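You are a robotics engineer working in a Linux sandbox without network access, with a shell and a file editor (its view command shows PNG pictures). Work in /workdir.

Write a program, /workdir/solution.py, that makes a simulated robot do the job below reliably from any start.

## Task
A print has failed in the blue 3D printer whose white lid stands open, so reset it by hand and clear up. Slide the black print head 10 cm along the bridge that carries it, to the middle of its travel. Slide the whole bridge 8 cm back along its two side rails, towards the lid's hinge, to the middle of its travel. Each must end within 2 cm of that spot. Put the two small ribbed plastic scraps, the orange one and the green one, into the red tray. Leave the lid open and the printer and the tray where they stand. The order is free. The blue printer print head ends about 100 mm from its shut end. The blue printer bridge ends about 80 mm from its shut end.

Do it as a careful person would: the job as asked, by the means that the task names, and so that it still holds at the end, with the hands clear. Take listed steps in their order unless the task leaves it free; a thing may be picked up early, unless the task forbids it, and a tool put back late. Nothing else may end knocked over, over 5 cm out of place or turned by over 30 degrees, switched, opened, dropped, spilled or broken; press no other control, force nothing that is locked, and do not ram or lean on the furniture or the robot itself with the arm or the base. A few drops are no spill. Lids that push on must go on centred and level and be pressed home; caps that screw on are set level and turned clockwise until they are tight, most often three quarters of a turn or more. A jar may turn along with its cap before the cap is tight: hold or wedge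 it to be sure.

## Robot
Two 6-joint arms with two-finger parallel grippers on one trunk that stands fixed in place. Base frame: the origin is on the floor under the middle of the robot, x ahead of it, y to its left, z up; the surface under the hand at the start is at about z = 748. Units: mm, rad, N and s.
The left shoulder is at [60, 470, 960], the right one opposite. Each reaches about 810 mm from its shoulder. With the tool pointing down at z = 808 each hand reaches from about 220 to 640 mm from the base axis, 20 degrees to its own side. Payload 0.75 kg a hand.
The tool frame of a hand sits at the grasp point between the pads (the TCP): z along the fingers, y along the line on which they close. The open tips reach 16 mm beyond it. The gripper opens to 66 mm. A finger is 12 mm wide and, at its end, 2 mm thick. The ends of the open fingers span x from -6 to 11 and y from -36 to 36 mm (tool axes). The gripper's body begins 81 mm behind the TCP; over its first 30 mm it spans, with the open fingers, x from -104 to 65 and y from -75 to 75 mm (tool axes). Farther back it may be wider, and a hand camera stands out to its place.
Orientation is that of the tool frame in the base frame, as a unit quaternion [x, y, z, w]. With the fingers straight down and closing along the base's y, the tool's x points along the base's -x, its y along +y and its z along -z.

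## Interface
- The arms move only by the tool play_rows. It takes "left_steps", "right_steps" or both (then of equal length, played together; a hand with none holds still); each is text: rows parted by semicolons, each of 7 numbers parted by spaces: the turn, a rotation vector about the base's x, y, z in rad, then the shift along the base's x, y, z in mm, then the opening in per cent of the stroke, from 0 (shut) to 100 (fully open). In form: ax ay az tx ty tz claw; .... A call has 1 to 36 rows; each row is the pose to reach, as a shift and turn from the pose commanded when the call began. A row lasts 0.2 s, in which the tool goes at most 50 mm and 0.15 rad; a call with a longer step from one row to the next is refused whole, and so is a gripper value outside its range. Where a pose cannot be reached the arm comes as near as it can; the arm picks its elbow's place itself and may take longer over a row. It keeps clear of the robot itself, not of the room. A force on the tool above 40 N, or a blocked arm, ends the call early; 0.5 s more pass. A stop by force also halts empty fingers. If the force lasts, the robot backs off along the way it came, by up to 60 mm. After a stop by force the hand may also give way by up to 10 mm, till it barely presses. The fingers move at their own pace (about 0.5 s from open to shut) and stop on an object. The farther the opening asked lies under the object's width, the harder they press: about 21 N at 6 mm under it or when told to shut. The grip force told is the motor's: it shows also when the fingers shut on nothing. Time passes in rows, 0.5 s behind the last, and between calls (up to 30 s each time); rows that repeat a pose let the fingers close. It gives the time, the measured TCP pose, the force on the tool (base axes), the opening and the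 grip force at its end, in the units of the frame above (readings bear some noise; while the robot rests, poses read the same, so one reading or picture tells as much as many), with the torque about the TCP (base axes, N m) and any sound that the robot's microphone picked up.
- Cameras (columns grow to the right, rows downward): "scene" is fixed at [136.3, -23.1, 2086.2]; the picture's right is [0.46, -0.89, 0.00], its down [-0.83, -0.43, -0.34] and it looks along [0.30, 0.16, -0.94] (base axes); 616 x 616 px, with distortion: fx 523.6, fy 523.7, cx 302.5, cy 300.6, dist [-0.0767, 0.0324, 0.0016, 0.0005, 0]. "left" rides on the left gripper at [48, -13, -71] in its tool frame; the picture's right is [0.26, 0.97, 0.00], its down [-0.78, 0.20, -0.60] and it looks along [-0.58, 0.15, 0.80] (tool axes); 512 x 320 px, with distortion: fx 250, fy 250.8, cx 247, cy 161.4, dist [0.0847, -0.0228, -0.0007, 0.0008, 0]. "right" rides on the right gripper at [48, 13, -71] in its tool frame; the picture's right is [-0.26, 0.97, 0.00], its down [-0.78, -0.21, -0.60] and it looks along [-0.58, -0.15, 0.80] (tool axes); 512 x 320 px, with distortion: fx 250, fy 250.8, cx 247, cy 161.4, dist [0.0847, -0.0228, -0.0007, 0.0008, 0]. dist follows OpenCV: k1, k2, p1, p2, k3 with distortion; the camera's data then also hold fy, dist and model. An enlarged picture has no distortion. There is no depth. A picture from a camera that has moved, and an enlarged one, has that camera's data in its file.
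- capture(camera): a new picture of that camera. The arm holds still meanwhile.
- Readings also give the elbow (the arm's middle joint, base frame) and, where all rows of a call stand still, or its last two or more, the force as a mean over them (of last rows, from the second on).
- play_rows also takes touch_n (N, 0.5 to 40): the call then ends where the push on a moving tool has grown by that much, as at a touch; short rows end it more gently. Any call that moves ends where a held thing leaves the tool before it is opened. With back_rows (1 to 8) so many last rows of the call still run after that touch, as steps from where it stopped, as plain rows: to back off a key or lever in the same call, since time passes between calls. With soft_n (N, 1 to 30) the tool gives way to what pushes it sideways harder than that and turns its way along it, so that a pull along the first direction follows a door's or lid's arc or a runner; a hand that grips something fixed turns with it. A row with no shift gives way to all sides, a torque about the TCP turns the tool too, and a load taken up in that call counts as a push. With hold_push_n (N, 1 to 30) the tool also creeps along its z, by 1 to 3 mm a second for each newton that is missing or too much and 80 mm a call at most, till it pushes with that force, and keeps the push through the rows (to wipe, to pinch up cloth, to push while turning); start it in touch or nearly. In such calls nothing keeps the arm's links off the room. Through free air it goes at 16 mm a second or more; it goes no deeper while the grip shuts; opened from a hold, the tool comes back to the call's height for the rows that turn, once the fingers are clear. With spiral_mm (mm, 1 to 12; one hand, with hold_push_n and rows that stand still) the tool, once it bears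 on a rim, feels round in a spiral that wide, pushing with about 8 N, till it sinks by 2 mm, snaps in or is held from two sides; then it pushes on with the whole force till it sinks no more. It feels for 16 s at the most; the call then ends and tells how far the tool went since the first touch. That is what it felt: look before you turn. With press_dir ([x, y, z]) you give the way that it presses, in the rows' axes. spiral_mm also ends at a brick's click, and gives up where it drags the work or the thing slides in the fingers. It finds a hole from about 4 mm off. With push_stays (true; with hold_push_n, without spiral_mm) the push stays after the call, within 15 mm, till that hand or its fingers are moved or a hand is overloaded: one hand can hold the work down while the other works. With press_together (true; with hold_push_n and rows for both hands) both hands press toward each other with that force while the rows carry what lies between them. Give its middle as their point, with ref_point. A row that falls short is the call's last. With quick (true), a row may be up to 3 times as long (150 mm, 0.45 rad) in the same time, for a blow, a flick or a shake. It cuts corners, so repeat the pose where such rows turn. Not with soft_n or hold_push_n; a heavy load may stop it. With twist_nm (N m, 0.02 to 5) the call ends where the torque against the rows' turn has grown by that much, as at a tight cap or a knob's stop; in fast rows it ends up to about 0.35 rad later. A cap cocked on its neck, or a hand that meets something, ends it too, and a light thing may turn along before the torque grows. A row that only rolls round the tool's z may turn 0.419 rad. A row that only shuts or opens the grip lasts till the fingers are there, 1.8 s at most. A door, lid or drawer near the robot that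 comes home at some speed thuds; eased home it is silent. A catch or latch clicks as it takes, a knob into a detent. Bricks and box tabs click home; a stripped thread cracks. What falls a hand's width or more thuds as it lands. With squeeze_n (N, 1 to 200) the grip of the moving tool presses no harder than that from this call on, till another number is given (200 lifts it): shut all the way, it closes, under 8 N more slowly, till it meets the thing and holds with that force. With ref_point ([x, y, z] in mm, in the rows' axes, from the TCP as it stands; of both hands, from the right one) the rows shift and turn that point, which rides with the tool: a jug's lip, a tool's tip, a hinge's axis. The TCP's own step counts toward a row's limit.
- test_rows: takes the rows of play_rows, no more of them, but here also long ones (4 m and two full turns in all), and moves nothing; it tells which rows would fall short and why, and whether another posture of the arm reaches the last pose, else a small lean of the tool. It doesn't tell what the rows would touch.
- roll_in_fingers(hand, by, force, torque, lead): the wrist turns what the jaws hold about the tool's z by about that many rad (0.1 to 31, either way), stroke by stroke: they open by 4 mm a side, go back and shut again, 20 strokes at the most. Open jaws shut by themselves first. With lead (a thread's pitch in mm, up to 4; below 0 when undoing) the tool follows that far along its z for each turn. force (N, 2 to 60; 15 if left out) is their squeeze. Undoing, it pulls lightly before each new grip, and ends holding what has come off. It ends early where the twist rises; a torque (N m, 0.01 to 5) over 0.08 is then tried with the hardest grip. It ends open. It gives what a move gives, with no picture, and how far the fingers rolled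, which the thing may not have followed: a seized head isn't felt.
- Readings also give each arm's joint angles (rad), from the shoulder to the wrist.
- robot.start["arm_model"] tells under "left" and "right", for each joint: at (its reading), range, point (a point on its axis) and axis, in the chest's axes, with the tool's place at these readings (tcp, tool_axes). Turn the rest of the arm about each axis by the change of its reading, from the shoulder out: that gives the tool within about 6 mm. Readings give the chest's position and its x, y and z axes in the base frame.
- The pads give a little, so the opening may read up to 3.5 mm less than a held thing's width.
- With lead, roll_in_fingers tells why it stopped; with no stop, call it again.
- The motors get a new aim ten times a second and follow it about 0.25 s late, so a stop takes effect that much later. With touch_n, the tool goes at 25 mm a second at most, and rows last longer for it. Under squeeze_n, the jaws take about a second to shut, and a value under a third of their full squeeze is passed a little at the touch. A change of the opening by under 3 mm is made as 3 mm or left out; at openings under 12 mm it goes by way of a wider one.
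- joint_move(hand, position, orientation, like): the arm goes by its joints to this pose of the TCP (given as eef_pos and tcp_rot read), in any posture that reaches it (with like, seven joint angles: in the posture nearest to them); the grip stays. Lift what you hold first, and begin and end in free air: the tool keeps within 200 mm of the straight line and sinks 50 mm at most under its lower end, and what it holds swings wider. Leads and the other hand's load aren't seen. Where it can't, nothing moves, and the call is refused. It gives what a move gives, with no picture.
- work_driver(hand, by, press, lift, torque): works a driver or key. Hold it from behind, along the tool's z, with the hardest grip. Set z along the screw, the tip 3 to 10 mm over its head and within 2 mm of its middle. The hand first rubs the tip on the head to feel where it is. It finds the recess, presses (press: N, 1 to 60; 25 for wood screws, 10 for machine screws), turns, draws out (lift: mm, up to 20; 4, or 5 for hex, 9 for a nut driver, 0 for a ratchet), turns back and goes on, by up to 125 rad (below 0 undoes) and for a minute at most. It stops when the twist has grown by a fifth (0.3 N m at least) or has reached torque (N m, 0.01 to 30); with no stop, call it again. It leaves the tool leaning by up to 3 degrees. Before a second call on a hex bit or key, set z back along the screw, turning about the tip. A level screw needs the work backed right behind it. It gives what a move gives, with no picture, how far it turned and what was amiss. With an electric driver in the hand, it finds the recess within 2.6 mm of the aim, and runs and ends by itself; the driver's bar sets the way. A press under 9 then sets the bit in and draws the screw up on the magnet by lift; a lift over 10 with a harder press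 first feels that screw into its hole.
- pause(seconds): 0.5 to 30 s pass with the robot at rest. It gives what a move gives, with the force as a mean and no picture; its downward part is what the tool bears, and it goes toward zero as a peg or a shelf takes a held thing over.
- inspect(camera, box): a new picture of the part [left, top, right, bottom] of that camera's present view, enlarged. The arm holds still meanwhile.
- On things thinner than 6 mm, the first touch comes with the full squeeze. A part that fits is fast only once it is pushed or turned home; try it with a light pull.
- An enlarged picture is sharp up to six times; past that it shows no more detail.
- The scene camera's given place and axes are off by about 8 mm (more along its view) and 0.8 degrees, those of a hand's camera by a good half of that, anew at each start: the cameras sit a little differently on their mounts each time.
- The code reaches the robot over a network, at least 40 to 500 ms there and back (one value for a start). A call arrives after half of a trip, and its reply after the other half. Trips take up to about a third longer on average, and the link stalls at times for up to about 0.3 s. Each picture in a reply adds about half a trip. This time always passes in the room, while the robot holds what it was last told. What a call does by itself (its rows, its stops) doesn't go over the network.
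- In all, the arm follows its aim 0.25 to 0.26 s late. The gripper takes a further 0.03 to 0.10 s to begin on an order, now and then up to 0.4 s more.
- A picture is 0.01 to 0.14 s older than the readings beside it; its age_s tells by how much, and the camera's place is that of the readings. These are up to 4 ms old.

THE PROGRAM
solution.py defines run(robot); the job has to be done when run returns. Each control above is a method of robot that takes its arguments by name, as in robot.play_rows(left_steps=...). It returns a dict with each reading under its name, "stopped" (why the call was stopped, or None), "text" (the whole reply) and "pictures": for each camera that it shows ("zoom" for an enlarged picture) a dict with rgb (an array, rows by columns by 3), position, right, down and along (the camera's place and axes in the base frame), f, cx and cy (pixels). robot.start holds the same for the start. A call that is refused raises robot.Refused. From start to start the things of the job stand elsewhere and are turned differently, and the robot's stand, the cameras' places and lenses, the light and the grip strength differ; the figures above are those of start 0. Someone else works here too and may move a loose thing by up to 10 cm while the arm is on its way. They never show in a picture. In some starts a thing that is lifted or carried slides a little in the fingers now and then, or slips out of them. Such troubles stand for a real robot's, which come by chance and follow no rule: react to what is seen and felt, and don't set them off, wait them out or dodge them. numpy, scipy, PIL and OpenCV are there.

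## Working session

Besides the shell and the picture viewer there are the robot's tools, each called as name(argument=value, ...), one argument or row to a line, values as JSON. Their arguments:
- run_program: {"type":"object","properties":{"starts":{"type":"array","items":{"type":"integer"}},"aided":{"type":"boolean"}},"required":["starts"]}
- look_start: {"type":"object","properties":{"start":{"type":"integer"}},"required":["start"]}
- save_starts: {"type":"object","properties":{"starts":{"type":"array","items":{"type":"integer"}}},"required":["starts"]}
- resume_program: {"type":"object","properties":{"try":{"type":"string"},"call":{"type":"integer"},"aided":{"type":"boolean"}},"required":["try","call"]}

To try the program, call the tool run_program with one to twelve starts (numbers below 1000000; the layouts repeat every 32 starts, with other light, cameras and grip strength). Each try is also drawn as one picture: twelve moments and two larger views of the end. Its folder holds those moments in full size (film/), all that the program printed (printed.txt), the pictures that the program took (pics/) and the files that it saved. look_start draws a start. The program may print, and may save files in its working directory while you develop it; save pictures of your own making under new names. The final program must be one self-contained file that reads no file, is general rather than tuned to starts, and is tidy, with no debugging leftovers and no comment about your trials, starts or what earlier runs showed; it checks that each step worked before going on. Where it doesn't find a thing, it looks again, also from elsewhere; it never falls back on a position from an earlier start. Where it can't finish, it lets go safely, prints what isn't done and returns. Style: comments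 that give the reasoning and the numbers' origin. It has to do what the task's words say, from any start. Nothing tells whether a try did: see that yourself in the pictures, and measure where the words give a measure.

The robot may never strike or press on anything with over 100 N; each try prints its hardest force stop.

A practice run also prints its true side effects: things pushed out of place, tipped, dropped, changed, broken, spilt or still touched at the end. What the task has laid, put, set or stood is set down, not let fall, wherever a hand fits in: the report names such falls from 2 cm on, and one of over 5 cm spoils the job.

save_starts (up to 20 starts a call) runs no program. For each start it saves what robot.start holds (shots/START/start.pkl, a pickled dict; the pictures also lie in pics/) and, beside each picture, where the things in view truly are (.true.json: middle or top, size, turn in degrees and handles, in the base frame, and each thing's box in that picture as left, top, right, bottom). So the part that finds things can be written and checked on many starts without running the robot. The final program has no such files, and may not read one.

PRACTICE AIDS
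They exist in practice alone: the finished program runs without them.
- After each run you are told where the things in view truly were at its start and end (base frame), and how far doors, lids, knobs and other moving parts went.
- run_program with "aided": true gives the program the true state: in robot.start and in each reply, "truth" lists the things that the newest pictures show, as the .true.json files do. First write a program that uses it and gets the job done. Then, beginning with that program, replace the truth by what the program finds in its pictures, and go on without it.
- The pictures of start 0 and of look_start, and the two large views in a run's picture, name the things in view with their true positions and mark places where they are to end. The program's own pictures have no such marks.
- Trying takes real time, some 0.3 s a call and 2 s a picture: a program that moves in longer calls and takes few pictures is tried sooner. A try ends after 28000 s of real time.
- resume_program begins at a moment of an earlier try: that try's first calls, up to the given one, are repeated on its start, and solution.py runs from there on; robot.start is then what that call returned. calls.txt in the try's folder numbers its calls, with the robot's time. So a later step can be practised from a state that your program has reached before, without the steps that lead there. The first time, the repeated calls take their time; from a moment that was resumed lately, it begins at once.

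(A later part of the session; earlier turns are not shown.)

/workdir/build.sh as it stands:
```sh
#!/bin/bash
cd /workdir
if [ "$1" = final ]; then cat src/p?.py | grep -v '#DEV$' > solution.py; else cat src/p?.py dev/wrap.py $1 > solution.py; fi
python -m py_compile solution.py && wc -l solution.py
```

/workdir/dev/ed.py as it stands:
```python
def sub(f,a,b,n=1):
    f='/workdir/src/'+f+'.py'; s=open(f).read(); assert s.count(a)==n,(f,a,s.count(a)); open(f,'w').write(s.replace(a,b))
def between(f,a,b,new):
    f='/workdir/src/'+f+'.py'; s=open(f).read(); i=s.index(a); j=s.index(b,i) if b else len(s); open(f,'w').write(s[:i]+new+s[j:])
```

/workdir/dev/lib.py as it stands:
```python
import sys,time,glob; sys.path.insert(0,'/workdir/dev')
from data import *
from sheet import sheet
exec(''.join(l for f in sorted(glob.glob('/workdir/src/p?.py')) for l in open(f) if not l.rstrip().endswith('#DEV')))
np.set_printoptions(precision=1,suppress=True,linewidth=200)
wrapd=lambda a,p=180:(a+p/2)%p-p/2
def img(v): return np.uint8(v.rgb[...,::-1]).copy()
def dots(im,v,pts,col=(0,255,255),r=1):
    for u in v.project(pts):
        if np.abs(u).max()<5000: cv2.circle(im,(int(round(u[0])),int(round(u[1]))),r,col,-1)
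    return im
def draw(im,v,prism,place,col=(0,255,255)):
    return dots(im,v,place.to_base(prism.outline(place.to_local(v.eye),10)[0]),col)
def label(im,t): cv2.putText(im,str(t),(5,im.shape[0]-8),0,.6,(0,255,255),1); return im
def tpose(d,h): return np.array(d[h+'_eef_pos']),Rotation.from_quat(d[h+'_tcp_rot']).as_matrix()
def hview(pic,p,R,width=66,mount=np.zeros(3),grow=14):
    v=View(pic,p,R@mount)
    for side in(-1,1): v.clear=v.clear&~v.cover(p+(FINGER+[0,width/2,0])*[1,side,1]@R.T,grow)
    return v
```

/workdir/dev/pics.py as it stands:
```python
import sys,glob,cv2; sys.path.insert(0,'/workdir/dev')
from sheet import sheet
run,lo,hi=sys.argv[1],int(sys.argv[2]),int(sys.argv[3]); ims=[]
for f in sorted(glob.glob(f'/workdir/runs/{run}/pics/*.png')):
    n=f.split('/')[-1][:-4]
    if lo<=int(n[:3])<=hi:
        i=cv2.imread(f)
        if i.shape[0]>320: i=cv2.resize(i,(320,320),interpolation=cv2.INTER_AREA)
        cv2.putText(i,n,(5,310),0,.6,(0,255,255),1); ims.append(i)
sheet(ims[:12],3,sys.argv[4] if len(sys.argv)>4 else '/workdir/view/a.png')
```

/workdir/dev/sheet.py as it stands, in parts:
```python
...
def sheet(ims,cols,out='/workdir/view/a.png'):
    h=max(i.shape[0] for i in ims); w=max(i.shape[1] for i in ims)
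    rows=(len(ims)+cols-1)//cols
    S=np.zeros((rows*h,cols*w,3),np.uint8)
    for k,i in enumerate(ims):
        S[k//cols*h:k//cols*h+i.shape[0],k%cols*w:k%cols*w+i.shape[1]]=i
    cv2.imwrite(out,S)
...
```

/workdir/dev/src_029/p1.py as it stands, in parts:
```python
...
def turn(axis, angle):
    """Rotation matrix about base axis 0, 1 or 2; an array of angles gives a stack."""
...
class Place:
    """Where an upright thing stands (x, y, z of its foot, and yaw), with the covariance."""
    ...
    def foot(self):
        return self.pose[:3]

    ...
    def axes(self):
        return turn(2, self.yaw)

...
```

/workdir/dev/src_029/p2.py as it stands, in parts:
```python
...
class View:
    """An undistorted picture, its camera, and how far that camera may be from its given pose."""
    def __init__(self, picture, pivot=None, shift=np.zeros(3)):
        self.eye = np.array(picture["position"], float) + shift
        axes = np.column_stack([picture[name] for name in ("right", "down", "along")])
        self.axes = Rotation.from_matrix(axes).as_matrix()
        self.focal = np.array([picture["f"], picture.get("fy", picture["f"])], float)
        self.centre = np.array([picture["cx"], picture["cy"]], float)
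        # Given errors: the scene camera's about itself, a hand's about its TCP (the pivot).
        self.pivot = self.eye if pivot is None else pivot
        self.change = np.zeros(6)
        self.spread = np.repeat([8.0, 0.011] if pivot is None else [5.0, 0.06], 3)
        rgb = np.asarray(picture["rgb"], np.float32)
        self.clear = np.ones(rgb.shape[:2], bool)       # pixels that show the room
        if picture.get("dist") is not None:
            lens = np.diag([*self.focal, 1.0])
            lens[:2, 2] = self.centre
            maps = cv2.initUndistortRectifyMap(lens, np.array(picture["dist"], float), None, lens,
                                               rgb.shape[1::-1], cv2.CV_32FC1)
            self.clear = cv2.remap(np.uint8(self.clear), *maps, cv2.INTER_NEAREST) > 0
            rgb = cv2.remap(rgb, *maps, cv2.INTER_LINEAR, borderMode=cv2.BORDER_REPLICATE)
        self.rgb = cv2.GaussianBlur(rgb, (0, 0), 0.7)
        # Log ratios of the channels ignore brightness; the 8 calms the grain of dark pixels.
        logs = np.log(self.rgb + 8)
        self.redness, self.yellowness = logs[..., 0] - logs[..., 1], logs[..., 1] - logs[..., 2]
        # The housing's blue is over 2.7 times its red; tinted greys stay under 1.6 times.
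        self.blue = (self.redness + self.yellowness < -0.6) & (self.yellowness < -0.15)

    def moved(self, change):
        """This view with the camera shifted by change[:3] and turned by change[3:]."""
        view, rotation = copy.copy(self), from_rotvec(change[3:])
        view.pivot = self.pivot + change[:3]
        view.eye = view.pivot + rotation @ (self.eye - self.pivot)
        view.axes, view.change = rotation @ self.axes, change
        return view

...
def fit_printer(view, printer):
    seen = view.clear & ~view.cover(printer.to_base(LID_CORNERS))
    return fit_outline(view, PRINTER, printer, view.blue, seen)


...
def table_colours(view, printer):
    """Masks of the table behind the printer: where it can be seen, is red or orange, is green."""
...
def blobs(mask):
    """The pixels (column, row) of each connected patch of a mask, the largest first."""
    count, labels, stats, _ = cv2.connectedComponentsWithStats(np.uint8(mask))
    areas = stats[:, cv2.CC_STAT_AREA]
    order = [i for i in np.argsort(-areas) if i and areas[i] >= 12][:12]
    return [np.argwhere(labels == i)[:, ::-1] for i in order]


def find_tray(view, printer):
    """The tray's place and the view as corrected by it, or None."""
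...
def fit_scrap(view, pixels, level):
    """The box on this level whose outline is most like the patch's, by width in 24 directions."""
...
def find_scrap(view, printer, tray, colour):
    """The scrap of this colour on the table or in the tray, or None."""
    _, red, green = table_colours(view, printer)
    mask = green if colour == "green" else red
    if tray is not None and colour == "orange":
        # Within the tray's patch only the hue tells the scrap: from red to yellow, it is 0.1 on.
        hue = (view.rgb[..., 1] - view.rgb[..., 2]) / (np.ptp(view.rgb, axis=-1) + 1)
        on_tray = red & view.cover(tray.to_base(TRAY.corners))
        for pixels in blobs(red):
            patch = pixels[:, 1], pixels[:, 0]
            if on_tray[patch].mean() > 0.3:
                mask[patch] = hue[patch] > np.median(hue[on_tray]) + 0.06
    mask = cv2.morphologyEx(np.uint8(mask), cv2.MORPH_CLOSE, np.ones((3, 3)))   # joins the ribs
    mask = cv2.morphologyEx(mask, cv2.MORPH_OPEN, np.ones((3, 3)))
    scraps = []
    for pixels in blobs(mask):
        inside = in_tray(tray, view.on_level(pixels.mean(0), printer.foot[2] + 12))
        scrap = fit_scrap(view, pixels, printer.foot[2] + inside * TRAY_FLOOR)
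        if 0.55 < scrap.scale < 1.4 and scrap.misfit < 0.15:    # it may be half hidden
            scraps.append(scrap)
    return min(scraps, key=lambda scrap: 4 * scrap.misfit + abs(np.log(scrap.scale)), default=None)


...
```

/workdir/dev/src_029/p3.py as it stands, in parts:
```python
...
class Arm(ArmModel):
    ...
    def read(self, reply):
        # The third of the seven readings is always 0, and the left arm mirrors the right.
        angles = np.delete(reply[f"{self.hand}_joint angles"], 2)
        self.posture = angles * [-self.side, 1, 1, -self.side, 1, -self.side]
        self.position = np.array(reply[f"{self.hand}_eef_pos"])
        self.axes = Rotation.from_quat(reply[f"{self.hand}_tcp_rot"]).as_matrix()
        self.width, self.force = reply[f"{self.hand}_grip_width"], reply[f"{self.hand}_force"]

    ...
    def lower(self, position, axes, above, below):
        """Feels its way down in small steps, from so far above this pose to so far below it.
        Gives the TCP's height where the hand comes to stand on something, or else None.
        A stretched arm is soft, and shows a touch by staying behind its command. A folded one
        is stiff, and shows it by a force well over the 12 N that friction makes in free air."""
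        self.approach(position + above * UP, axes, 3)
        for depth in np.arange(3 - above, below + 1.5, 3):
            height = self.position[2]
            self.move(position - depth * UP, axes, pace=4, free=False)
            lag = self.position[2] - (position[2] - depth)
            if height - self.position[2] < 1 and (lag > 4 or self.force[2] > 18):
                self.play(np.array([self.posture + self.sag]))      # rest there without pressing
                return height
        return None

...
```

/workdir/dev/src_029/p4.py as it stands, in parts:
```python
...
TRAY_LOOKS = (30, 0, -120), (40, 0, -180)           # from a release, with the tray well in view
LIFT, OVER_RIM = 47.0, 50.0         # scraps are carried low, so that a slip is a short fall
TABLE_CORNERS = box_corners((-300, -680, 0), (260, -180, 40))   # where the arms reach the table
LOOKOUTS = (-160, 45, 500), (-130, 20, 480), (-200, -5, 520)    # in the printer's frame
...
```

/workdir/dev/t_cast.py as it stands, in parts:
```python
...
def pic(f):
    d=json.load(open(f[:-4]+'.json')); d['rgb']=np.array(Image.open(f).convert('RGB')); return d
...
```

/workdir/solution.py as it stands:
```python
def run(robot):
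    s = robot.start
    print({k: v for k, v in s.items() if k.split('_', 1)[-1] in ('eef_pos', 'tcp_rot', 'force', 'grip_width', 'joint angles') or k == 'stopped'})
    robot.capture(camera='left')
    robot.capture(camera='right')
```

```bash
cd /workdir/dev; cat > offl.py <<'E'
from t_cast import *
def handview(run,n,width=66):
    d=pic(f'/workdir/runs/{run}/pics/{n}.png'); s=1 if 'left' in n else -1
    M=np.column_stack([[0.26*s,0.97,0],[-0.78,0.2*s,-0.6],[-0.58,0.15*s,0.8]]); M=Rotation.from_matrix(M).as_matrix()
    R=View(d).axes@M.T; p=np.array(d['position'])-R@[48,-13*s,-71]
    return hview(d,p,R,width,np.zeros(3),8)
def report(v,P,T,c='green'):
    seen,red,green=table_colours(v,P)
    m=cv2.morphologyEx(np.uint8(green), cv2.MORPH_CLOSE, np.ones((3, 3))); m=cv2.morphologyEx(m, cv2.MORPH_OPEN, np.ones((3, 3)))
    print(green.sum(),[(len(b),s.foot,round(float(s.scale),2),round(float(s.misfit),3)) for b in blobs(m) for s in [fit_scrap(v,b,P.foot[2]+4)]])
    im=img(v); im[~seen]//=3; im[m>0]=(0,255,255); return im
E
python - <<'E'
from offl import *
yaw=np.radians(3); R=turn(2,yaw); c=np.array([524,522,0])-R@[6,87,0]
P=Place([c[0],c[1],741,yaw],(3,3,1,.01)); run='029_start526'
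ch=fit_printer(View(pic(f'/workdir/runs/{run}/pics/077_zoom.png')),P)[1].change; print(ch*[1,1,1,57,57,57])
v=View(pic(f'/workdir/runs/{run}/pics/154_zoom.png')).moved(ch); T,v=find_tray(v,P); print(T.pose)
ims=[cv2.resize(report(v,P,T),(320,320))]
for n in('156_left','159_left','179_left'):
    v=handview(run,n); f=find_tray(v,P); print(n,f and f[0].pose)
    ims.append(report(f[1] if f else v,P,T))
    if n=='156_left': print(v.redness[30:40:2,243:252].round(2).tolist(),v.yellowness[30:40:2,243:252].round(2).tolist(),v.rgb[35,247])
sheet(ims,2)
E
```

```text
[ 2.1 10.9  5.7  0.7  0.3  0.1]
[527.4 107.1 739.6   1.5]
240 [(237, array([479.5, 104.2, 745. ]), 0.78, 0.159)]
156_left [524.6 108.6 739.8   1.5]
142 [(140, array([484.6, 111.9, 745. ]), 0.47, 0.116)]
[[-0.10000000149011612, 0.25, 0.5299999713897705, 0.6399999856948853, 0.7400000095367432, 0.7799999713897705, 0.800000011920929, 0.8399999737739563, 0.9100000262260437], [-0.46000000834465027, -0.5600000023841858, -0.38999998569488525, -0.07999999821186066, 0.30000001192092896, 0.550000011920929, 0.6100000143051147, 0.699999988079071, 0.7900000214576721], [-0.5199999809265137, -0.6700000166893005, -0.5400000214576721, -0.38999998569488525, -0.4399999976158142, -0.27000001072883606, -0.019999999552965164, 0.33000001311302185, 0.5], [-0.5299999713897705, -0.6899999976158142, -0.5699999928474426, -0.44999998807907104, -0.550000011920929, -0.49000000953674316, -0.44999998807907104, -0.4099999964237213, -0.23999999463558197], [-0.5199999809265137, -0.6600000262260437, -0.5899999737739563, -0.5600000023841858, -0.6200000047683716, -0.49000000953674316, -0.5199999809265137, -0.5899999737739563, -0.5299999713897705]] [[0.4399999976158142, 0.47999998927116394, 0.36000001430511475, 0.17000000178813934, 0.09000000357627869, 0.07999999821186066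, 0.07999999821186066, 0.09000000357627869, 0.11999999731779099], [0.3400000035762787, 0.44999998807907104, 0.41999998688697815, 0.30000001192092896, 0.3100000023841858, 0.25999999046325684, 0.17000000178813934, 0.11999999731779099, 0.09000000357627869], [0.3499999940395355, 0.4699999988079071, 0.3799999952316284, 0.27000001072883606, 0.36000001430511475, 0.3199999928474426, 0.30000001192092896, 0.28999999165534973, 0.20999999344348907], [0.33000001311302185, 0.41999998688697815, 0.3400000035762787, 0.28999999165534973, 0.41999998688697815, 0.3400000035762787, 0.33000001311302185, 0.41999998688697815, 0.3700000047683716], [0.3499999940395355, 0.4000000059604645, 0.38999998569488525, 0.38999998569488525, 0.4699999988079071, 0.3499999940395355, 0.3700000047683716, 0.44999998807907104, 0.3799999952316284]] [10.  22.  12.5]
159_left [522.7 103.5 740.9   1.5]
38 [(29, array([495.2, 104.1, 745. ]), 0.32, 0.134)]
179_left [525.1 108.6 739.9   1.5]
154 [(155, array([485.8, 112.1, 745. ]), 0.48, 0.113)]
```

View /workdir/view/a.png

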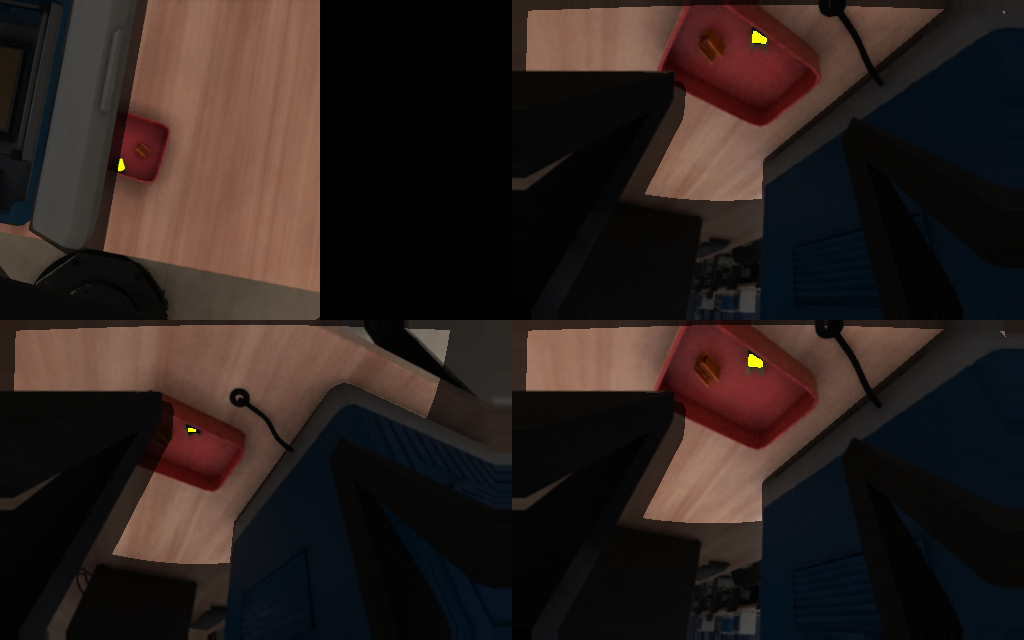

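```bash
cd /workdir && python - <<'E'
import sys; sys.path.insert(0,'dev')
from ed import *
sub('p2','''        if 0.55 < scrap.scale < 1.4 and scrap.misfit < 0.15:    # it may be half hidden
''','''        # It may be half hidden. In the red tray, a fair patch of green tells it by itself.
        shapely = 0.55 < scrap.scale < 1.4 and scrap.misfit < 0.15
        if shapely or inside and colour == "green" and scrap.scale > 0.3:
''')
sub('p4','''LIFT, OVER_RIM = 47.0, 50.0         # scraps are carried low, so that a slip is a short fall
''','''LIFT = TRAY.high + 22               # clears the rim, although a stretching arm sags by 12 mm
''')
s=open('src/p4.py').read(); print(s.count('OVER_RIM')); open('src/p4.py','w').write(s.replace('OVER_RIM','LIFT'))
E
grep -n "LIFT" src/p4.py; tail -72 runs/029_start528/calls.txt | awk '{printf "%s:%s:%s ", $1,$2,substr($4,1,4)}'; python dev/pics.py 029_start528 80 143
```

```text
2
11:LIFT = TRAY.high + 22               # clears the rim, although a stretching arm sags by 12 mm
292:            stages = [(positions, opening), (positions + LIFT * UP, opening)]
329:            above = positions + np.outer(LIFT - gap, UP)
412:        above = position + (LIFT - gap) * UP
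426:        height = arm.position[2] + LIFT
59:90.3:capt 60:93.7:play 61:94.0:insp 62:94.3:insp 63:100.1:play 64:100.3:capt 65:103.3:play 66:103.6:capt 67:106.0:play 68:106.2:capt 69:108.2:play 70:109.4:play 71:110.3:play 72:111.6:play 73:112.8:play 74:113.9:play 75:115.1:play 76:116.2:play 77:117.8:play 78:118.0:insp 79:120.0:play 80:123.3:play 81:124.4:play 82:125.6:play 83:126.9:play 84:127.9:play 85:129.0:play 86:130.2:play 87:131.1:play 88:132.1:play 89:133.2:play 90:134.4:play 91:135.3:play 92:136.7:play 93:138.4:play 94:139.8:play 95:141.1:play 96:146.1:play 97:146.3:insp 98:147.0:insp 99:152.8:play 100:154.3:play 101:154.6:capt 102:157.2:play 103:157.4:capt 104:159.6:play 105:159.8:capt 106:162.0:play 107:162.2:capt 108:164.4:play 109:165.6:play 110:166.9:play 111:167.9:play 112:169.1:play 113:170.0:play 114:171.1:play 115:172.1:play 116:173.6:play 117:173.8:insp 118:175.9:play 119:179.1:play 120:180.2:play 121:181.2:play 122:182.3:play 123:183.2:play 124:185.4:play 125:187.0:play 126:188.1:play 127:189.5:play 128:194.4:play 129:194.7:insp 130:195.4:insp 
```

View /workdir/view/a.png

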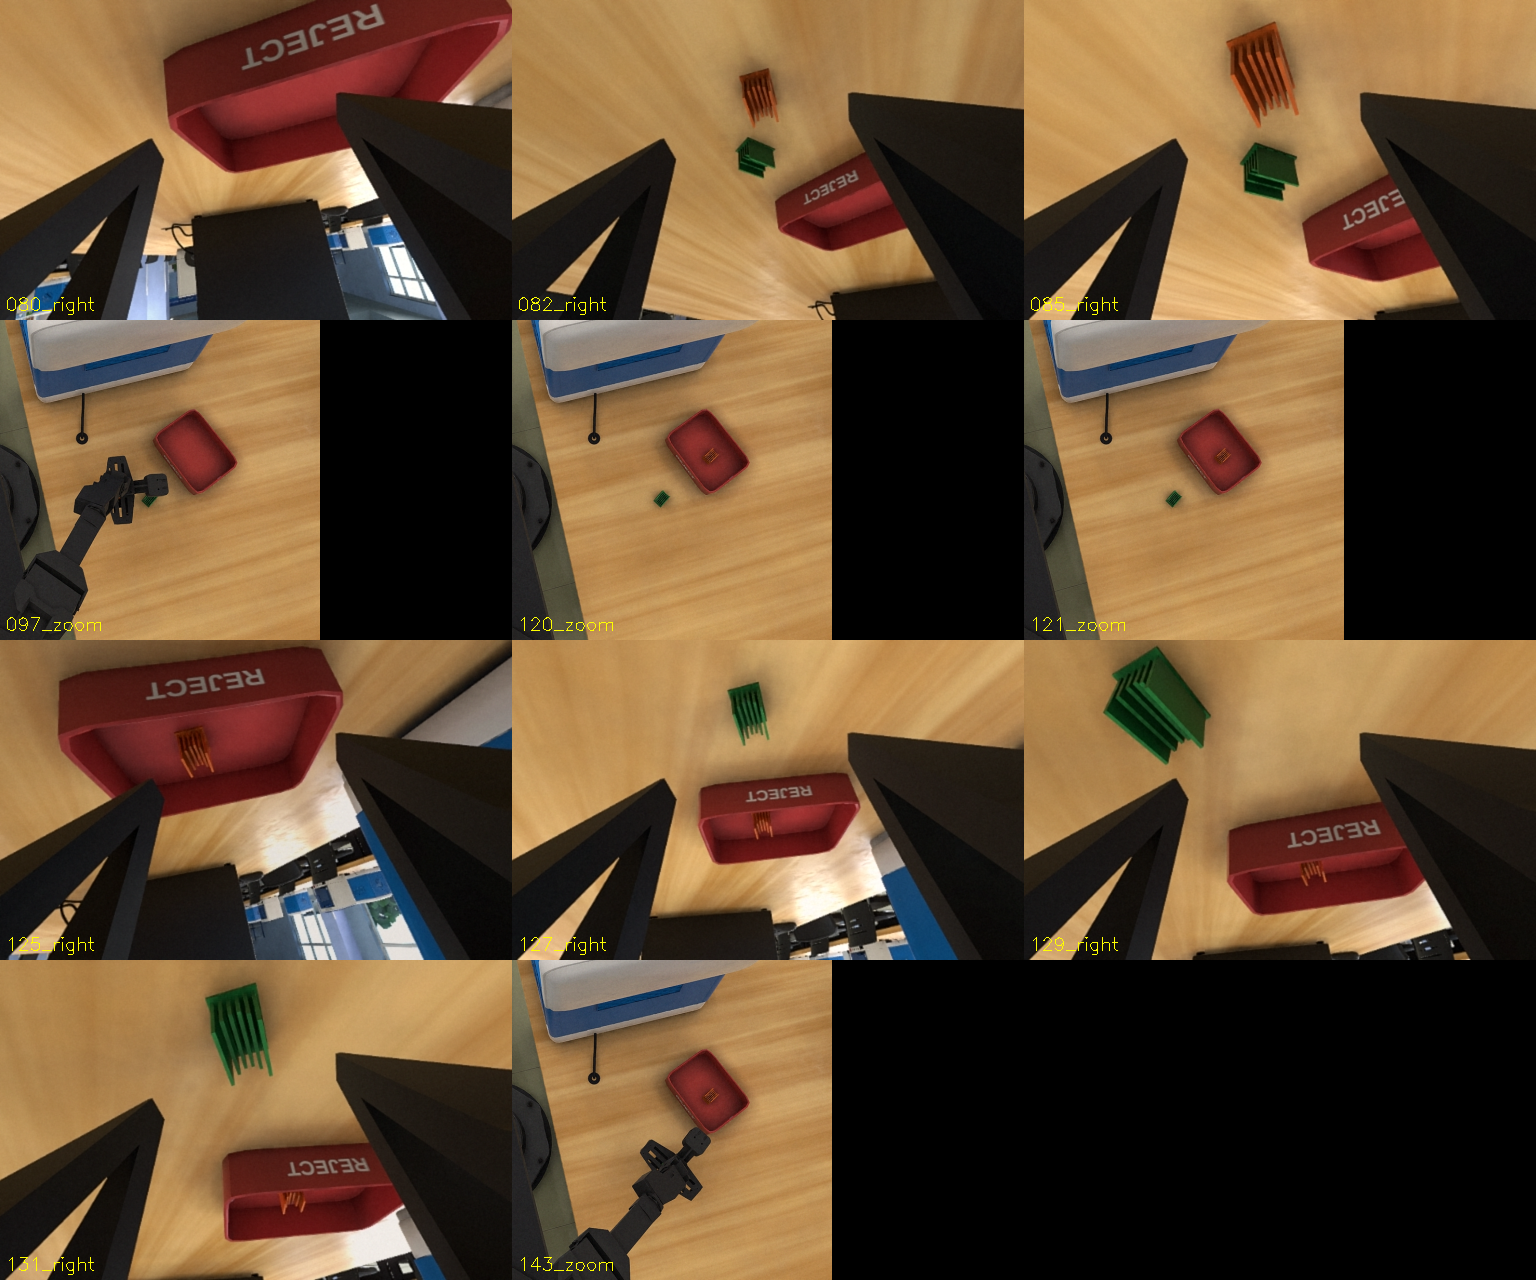

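resume_program(
  try="029_start528",
  call=121,
)

```text
start 528: the program ran to its end; ended at 182 s after 2 calls; force stops 1, the hardest at 40 N; side effects: scrap2 is still touched; picture: runs/032_start528/film.png
truly, at the start (base frame, mm): blue printer print head middle [683.0, 326.0, 1070.0], slid to 0.0 (shut 0.0, open 200.0); blue printer bridge middle [554.0, 328.0, 1075.0], slid to 160.0 (shut 0.0, open 165.0); support scrap middle [450.0, -180.0, 752.0], turned -12.0 degrees; reject tray middle [661.0, -141.0, 764.0], turned -73.0 degrees; support scrap middle [513.0, -216.0, 752.0], turned -151.0 degrees
truly, at the end (base frame, mm): blue printer print head middle [582.0, 254.0, 1068.0], slid to 97.0 (shut 0.0, open 200.0); blue printer bridge middle [550.0, 251.0, 1074.0], slid to 82.2 (shut 0.0, open 165.0); support scrap middle [668.0, -156.0, 756.0], turned 24.0 degrees; reject tray middle [661.0, -141.0, 764.0], turned -73.0 degrees; support scrap middle [629.0, -107.0, 784.0], turned -147.0 degrees; printer mains cord middle [417.0, 32.0, 762.0]; blue printer middle [543.0, 242.0, 924.0], turned 177.0 degrees; build plate middle [589.0, 255.0, 894.0], turned 177.0 degrees; filament spool middle [385.0, 250.0, 890.0], turned -93.0 degrees; blue printer lift frame middle [584.0, 173.0, 1072.0], slid to 1.5 (shut 0.0, open 144.0)
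truly, parts that move: blue printer print head slides from 0 (shut) to 200 (open) mm: 0 at the start, 0 to 97 on the way, 97 at the end; blue printer bridge slides from 0 (shut) to 165 (open) mm: 160 at the start, 79.7 to 160 on the way, 82.2 at the end; blue printer lid turns from 0 (shut) to 100 (open) degrees: 100 at the start, 100 to 100 on the way, 100 at the end; blue printer lift frame slides from 0 (shut) to 144 (open) mm: 0.4 at the start, 0.4 to 1.5 on the way, 1.5 at the end; blue printer door turns from 0 (shut) to 110 (open) degrees: 0 at the start, 0 to 0 on the way, 0 at the end
{'stopped': None, 'left_eef_pos': [103.4, 347.4, 1144.5], 'left_tcp_rot': [0.566, 0.825, -0.009, 0.009], 'left_force': [4.1, -6.4, 7.5], 'left_grip_width': 66.0, 'left_joint angles': [1.223, -0.71, 0.0, 1.878, 0.003, 1.951, 0.021], 'right_eef_pos': [621.6, -102.1, 792.7], 'right_tcp_rot': [-0.278, 0.914, 0.119, 0.27], 'right_force': [-19.5, -11.5, 5.2], 'right_grip_width': 22.5, 'right_joint angles': [0.553, 0.993, 0.0, 0.976, 0.161, 0.586, -0.145]}
```

resume_program(
  try="029_start528",
  call=122,
)

```text
start 528: the program ran to its end; ended at 183 s after 2 calls; force stops 0; side effects: scrap2 is still touched; picture: runs/033_start528/film.png
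truly, at the start (base frame, mm): blue printer print head middle [683.0, 326.0, 1070.0], slid to 0.0 (shut 0.0, open 200.0); blue printer bridge middle [554.0, 328.0, 1075.0], slid to 160.0 (shut 0.0, open 165.0); support scrap middle [450.0, -180.0, 752.0], turned -12.0 degrees; reject tray middle [661.0, -141.0, 764.0], turned -73.0 degrees; support scrap middle [513.0, -216.0, 752.0], turned -151.0 degrees
truly, at the end (base frame, mm): blue printer print head middle [582.0, 254.0, 1068.0], slid to 97.0 (shut 0.0, open 200.0); blue printer bridge middle [550.0, 251.0, 1074.0], slid to 82.2 (shut 0.0, open 165.0); support scrap middle [668.0, -156.0, 756.0], turned 24.0 degrees; reject tray middle [661.0, -141.0, 764.0], turned -73.0 degrees; support scrap middle [630.0, -106.0, 785.0], turned -148.0 degrees; printer mains cord middle [417.0, 32.0, 762.0]; blue printer middle [543.0, 242.0, 924.0], turned 177.0 degrees; build plate middle [589.0, 255.0, 894.0], turned 177.0 degrees; filament spool middle [385.0, 250.0, 890.0], turned -93.0 degrees; blue printer lift frame middle [584.0, 173.0, 1072.0], slid to 1.5 (shut 0.0, open 144.0)
truly, parts that move: blue printer print head slides from 0 (shut) to 200 (open) mm: 0 at the start, 0 to 97 on the way, 97 at the end; blue printer bridge slides from 0 (shut) to 165 (open) mm: 160 at the start, 82.2 to 160 on the way, 82.2 at the end; blue printer lift frame slides from 0 (shut) to 144 (open) mm: 1.5 at the start, 1.5 to 1.5 on the way, 1.5 at the end
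{'stopped': None, 'left_eef_pos': [103.4, 347.4, 1144.5], 'left_tcp_rot': [0.566, 0.825, -0.009, 0.009], 'left_force': [4.1, -6.4, 7.5], 'left_grip_width': 66.0, 'left_joint angles': [1.223, -0.71, 0.0, 1.878, 0.003, 1.951, 0.021], 'right_eef_pos': [622.8, -100.4, 792.9], 'right_tcp_rot': [-0.274, 0.914, 0.124, 0.274], 'right_force': [0.3, 1.3, 5.1], 'right_grip_width': 22.5, 'right_joint angles': [0.553, 0.995, 0.0, 0.974, 0.171, 0.576, -0.145]}
```

```bash
cd /workdir && cat >> dev/t_lower.py <<'E'
print('---')
rows=[]
for d,q in S:
    for i in range(2,len(q)):
        if q[i,0]-q[-1,0]>2.5: rows.append((q[i-2,0]-q[i,0],q[i-1,0]-q[i,0],q[i,1],i,q[i,0]-q[-1,0]))
rows=np.array(rows); print(rows[np.argsort(rows[:,0])[:12]].round(1))
print('ended after',np.bincount([len(q)-1 for d,q in S if q[-1,1]>4]))
print([(d,q[:,1].tolist(),q[:,2].tolist()) for d,q in S if q[-1,1]>4 and len(q)<=3])
print('two-step sink at the end',np.percentile([q[-3,0]-q[-1,0] for d,q in S if q[-1,1]>4 and len(q)>2],[10,50,75,90,100]), 'no touch',sum(q[-1,1]<=4 or q[-2,0]-q[-1,0]>=1 for d,q in S))
E
python dev/t_lower.py | sed -n '/---/,$p'
```

```text
---
[[ 1.6  3.2  0.4  5.  12.7]
 [ 1.7  1.2  2.5  2.   9.9]
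 [ 2.   1.1  3.2  2.  13. ]
 [ 2.2 -0.2  1.5  2.   5.2]
 [ 2.3  1.5  0.8  2.   8.2]
 [ 2.3  0.9  2.3  2.   2.9]
 [ 2.5  0.7  2.6  2.  19.8]
 [ 2.5  0.2  1.4  4.   4.5]
 [ 2.8 -2.9  2.1  3.  14.1]
 [ 2.9  1.6  3.9  4.   7.2]
 [ 2.9  1.6  1.6  2.   3.2]
 [ 2.9  2.1  3.6  4.  19.1]]
ended after [ 0  1  7 15 51 28 14 12 12 14  6  5]
[('019_start299', [3.2, 6.0], [9.0, 9.0]), ('019_start299', [-1.7, 1.5, 4.3], [6.0, 7.0, 11.0]), ('019_start308', [-1.6, 2.4, 5.3], [8.0, 3.0, 5.0]), ('020_start299', [-1.2, 2.1, 5.0], [6.0, 8.0, 12.0]), ('020_start314', [-0.1, 3.0, 5.8], [5.0, 7.0, 10.0]), ('024_start442', [0.3, 1.2, 4.1], [5.0, 6.0, 8.0]), ('024_start468', [-2.1, 0.4, 5.6], [-6.0, -3.0, 3.0]), ('026_start516', [-2.3, 2.5, 5.0], [6.0, 4.0, 4.0])]
two-step sink at the end [-0.1  0.3  1.3  2.2  6.1] no touch 33
```

```bash
cd /workdir && python - <<'E'
import sys; sys.path.insert(0,'dev')
from ed import *
sub('p3','''            lag = self.position[2] - (position[2] - depth)
            if height - self.position[2] < 1 and (lag > 4 or self.force[2] > 18):
''','''            # Joints may also stick for a step or two, so an early touch has to be plainer.
            early = self.position[2] - position[2]
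            lagging = early + depth > 4 + max(0, early) / 4
            if height - self.position[2] < 1 and (lagging or self.force[2] > 18):
''')
E
./build.sh final && awk 'length>100' solution.py
```

```text
1316 solution.py
```

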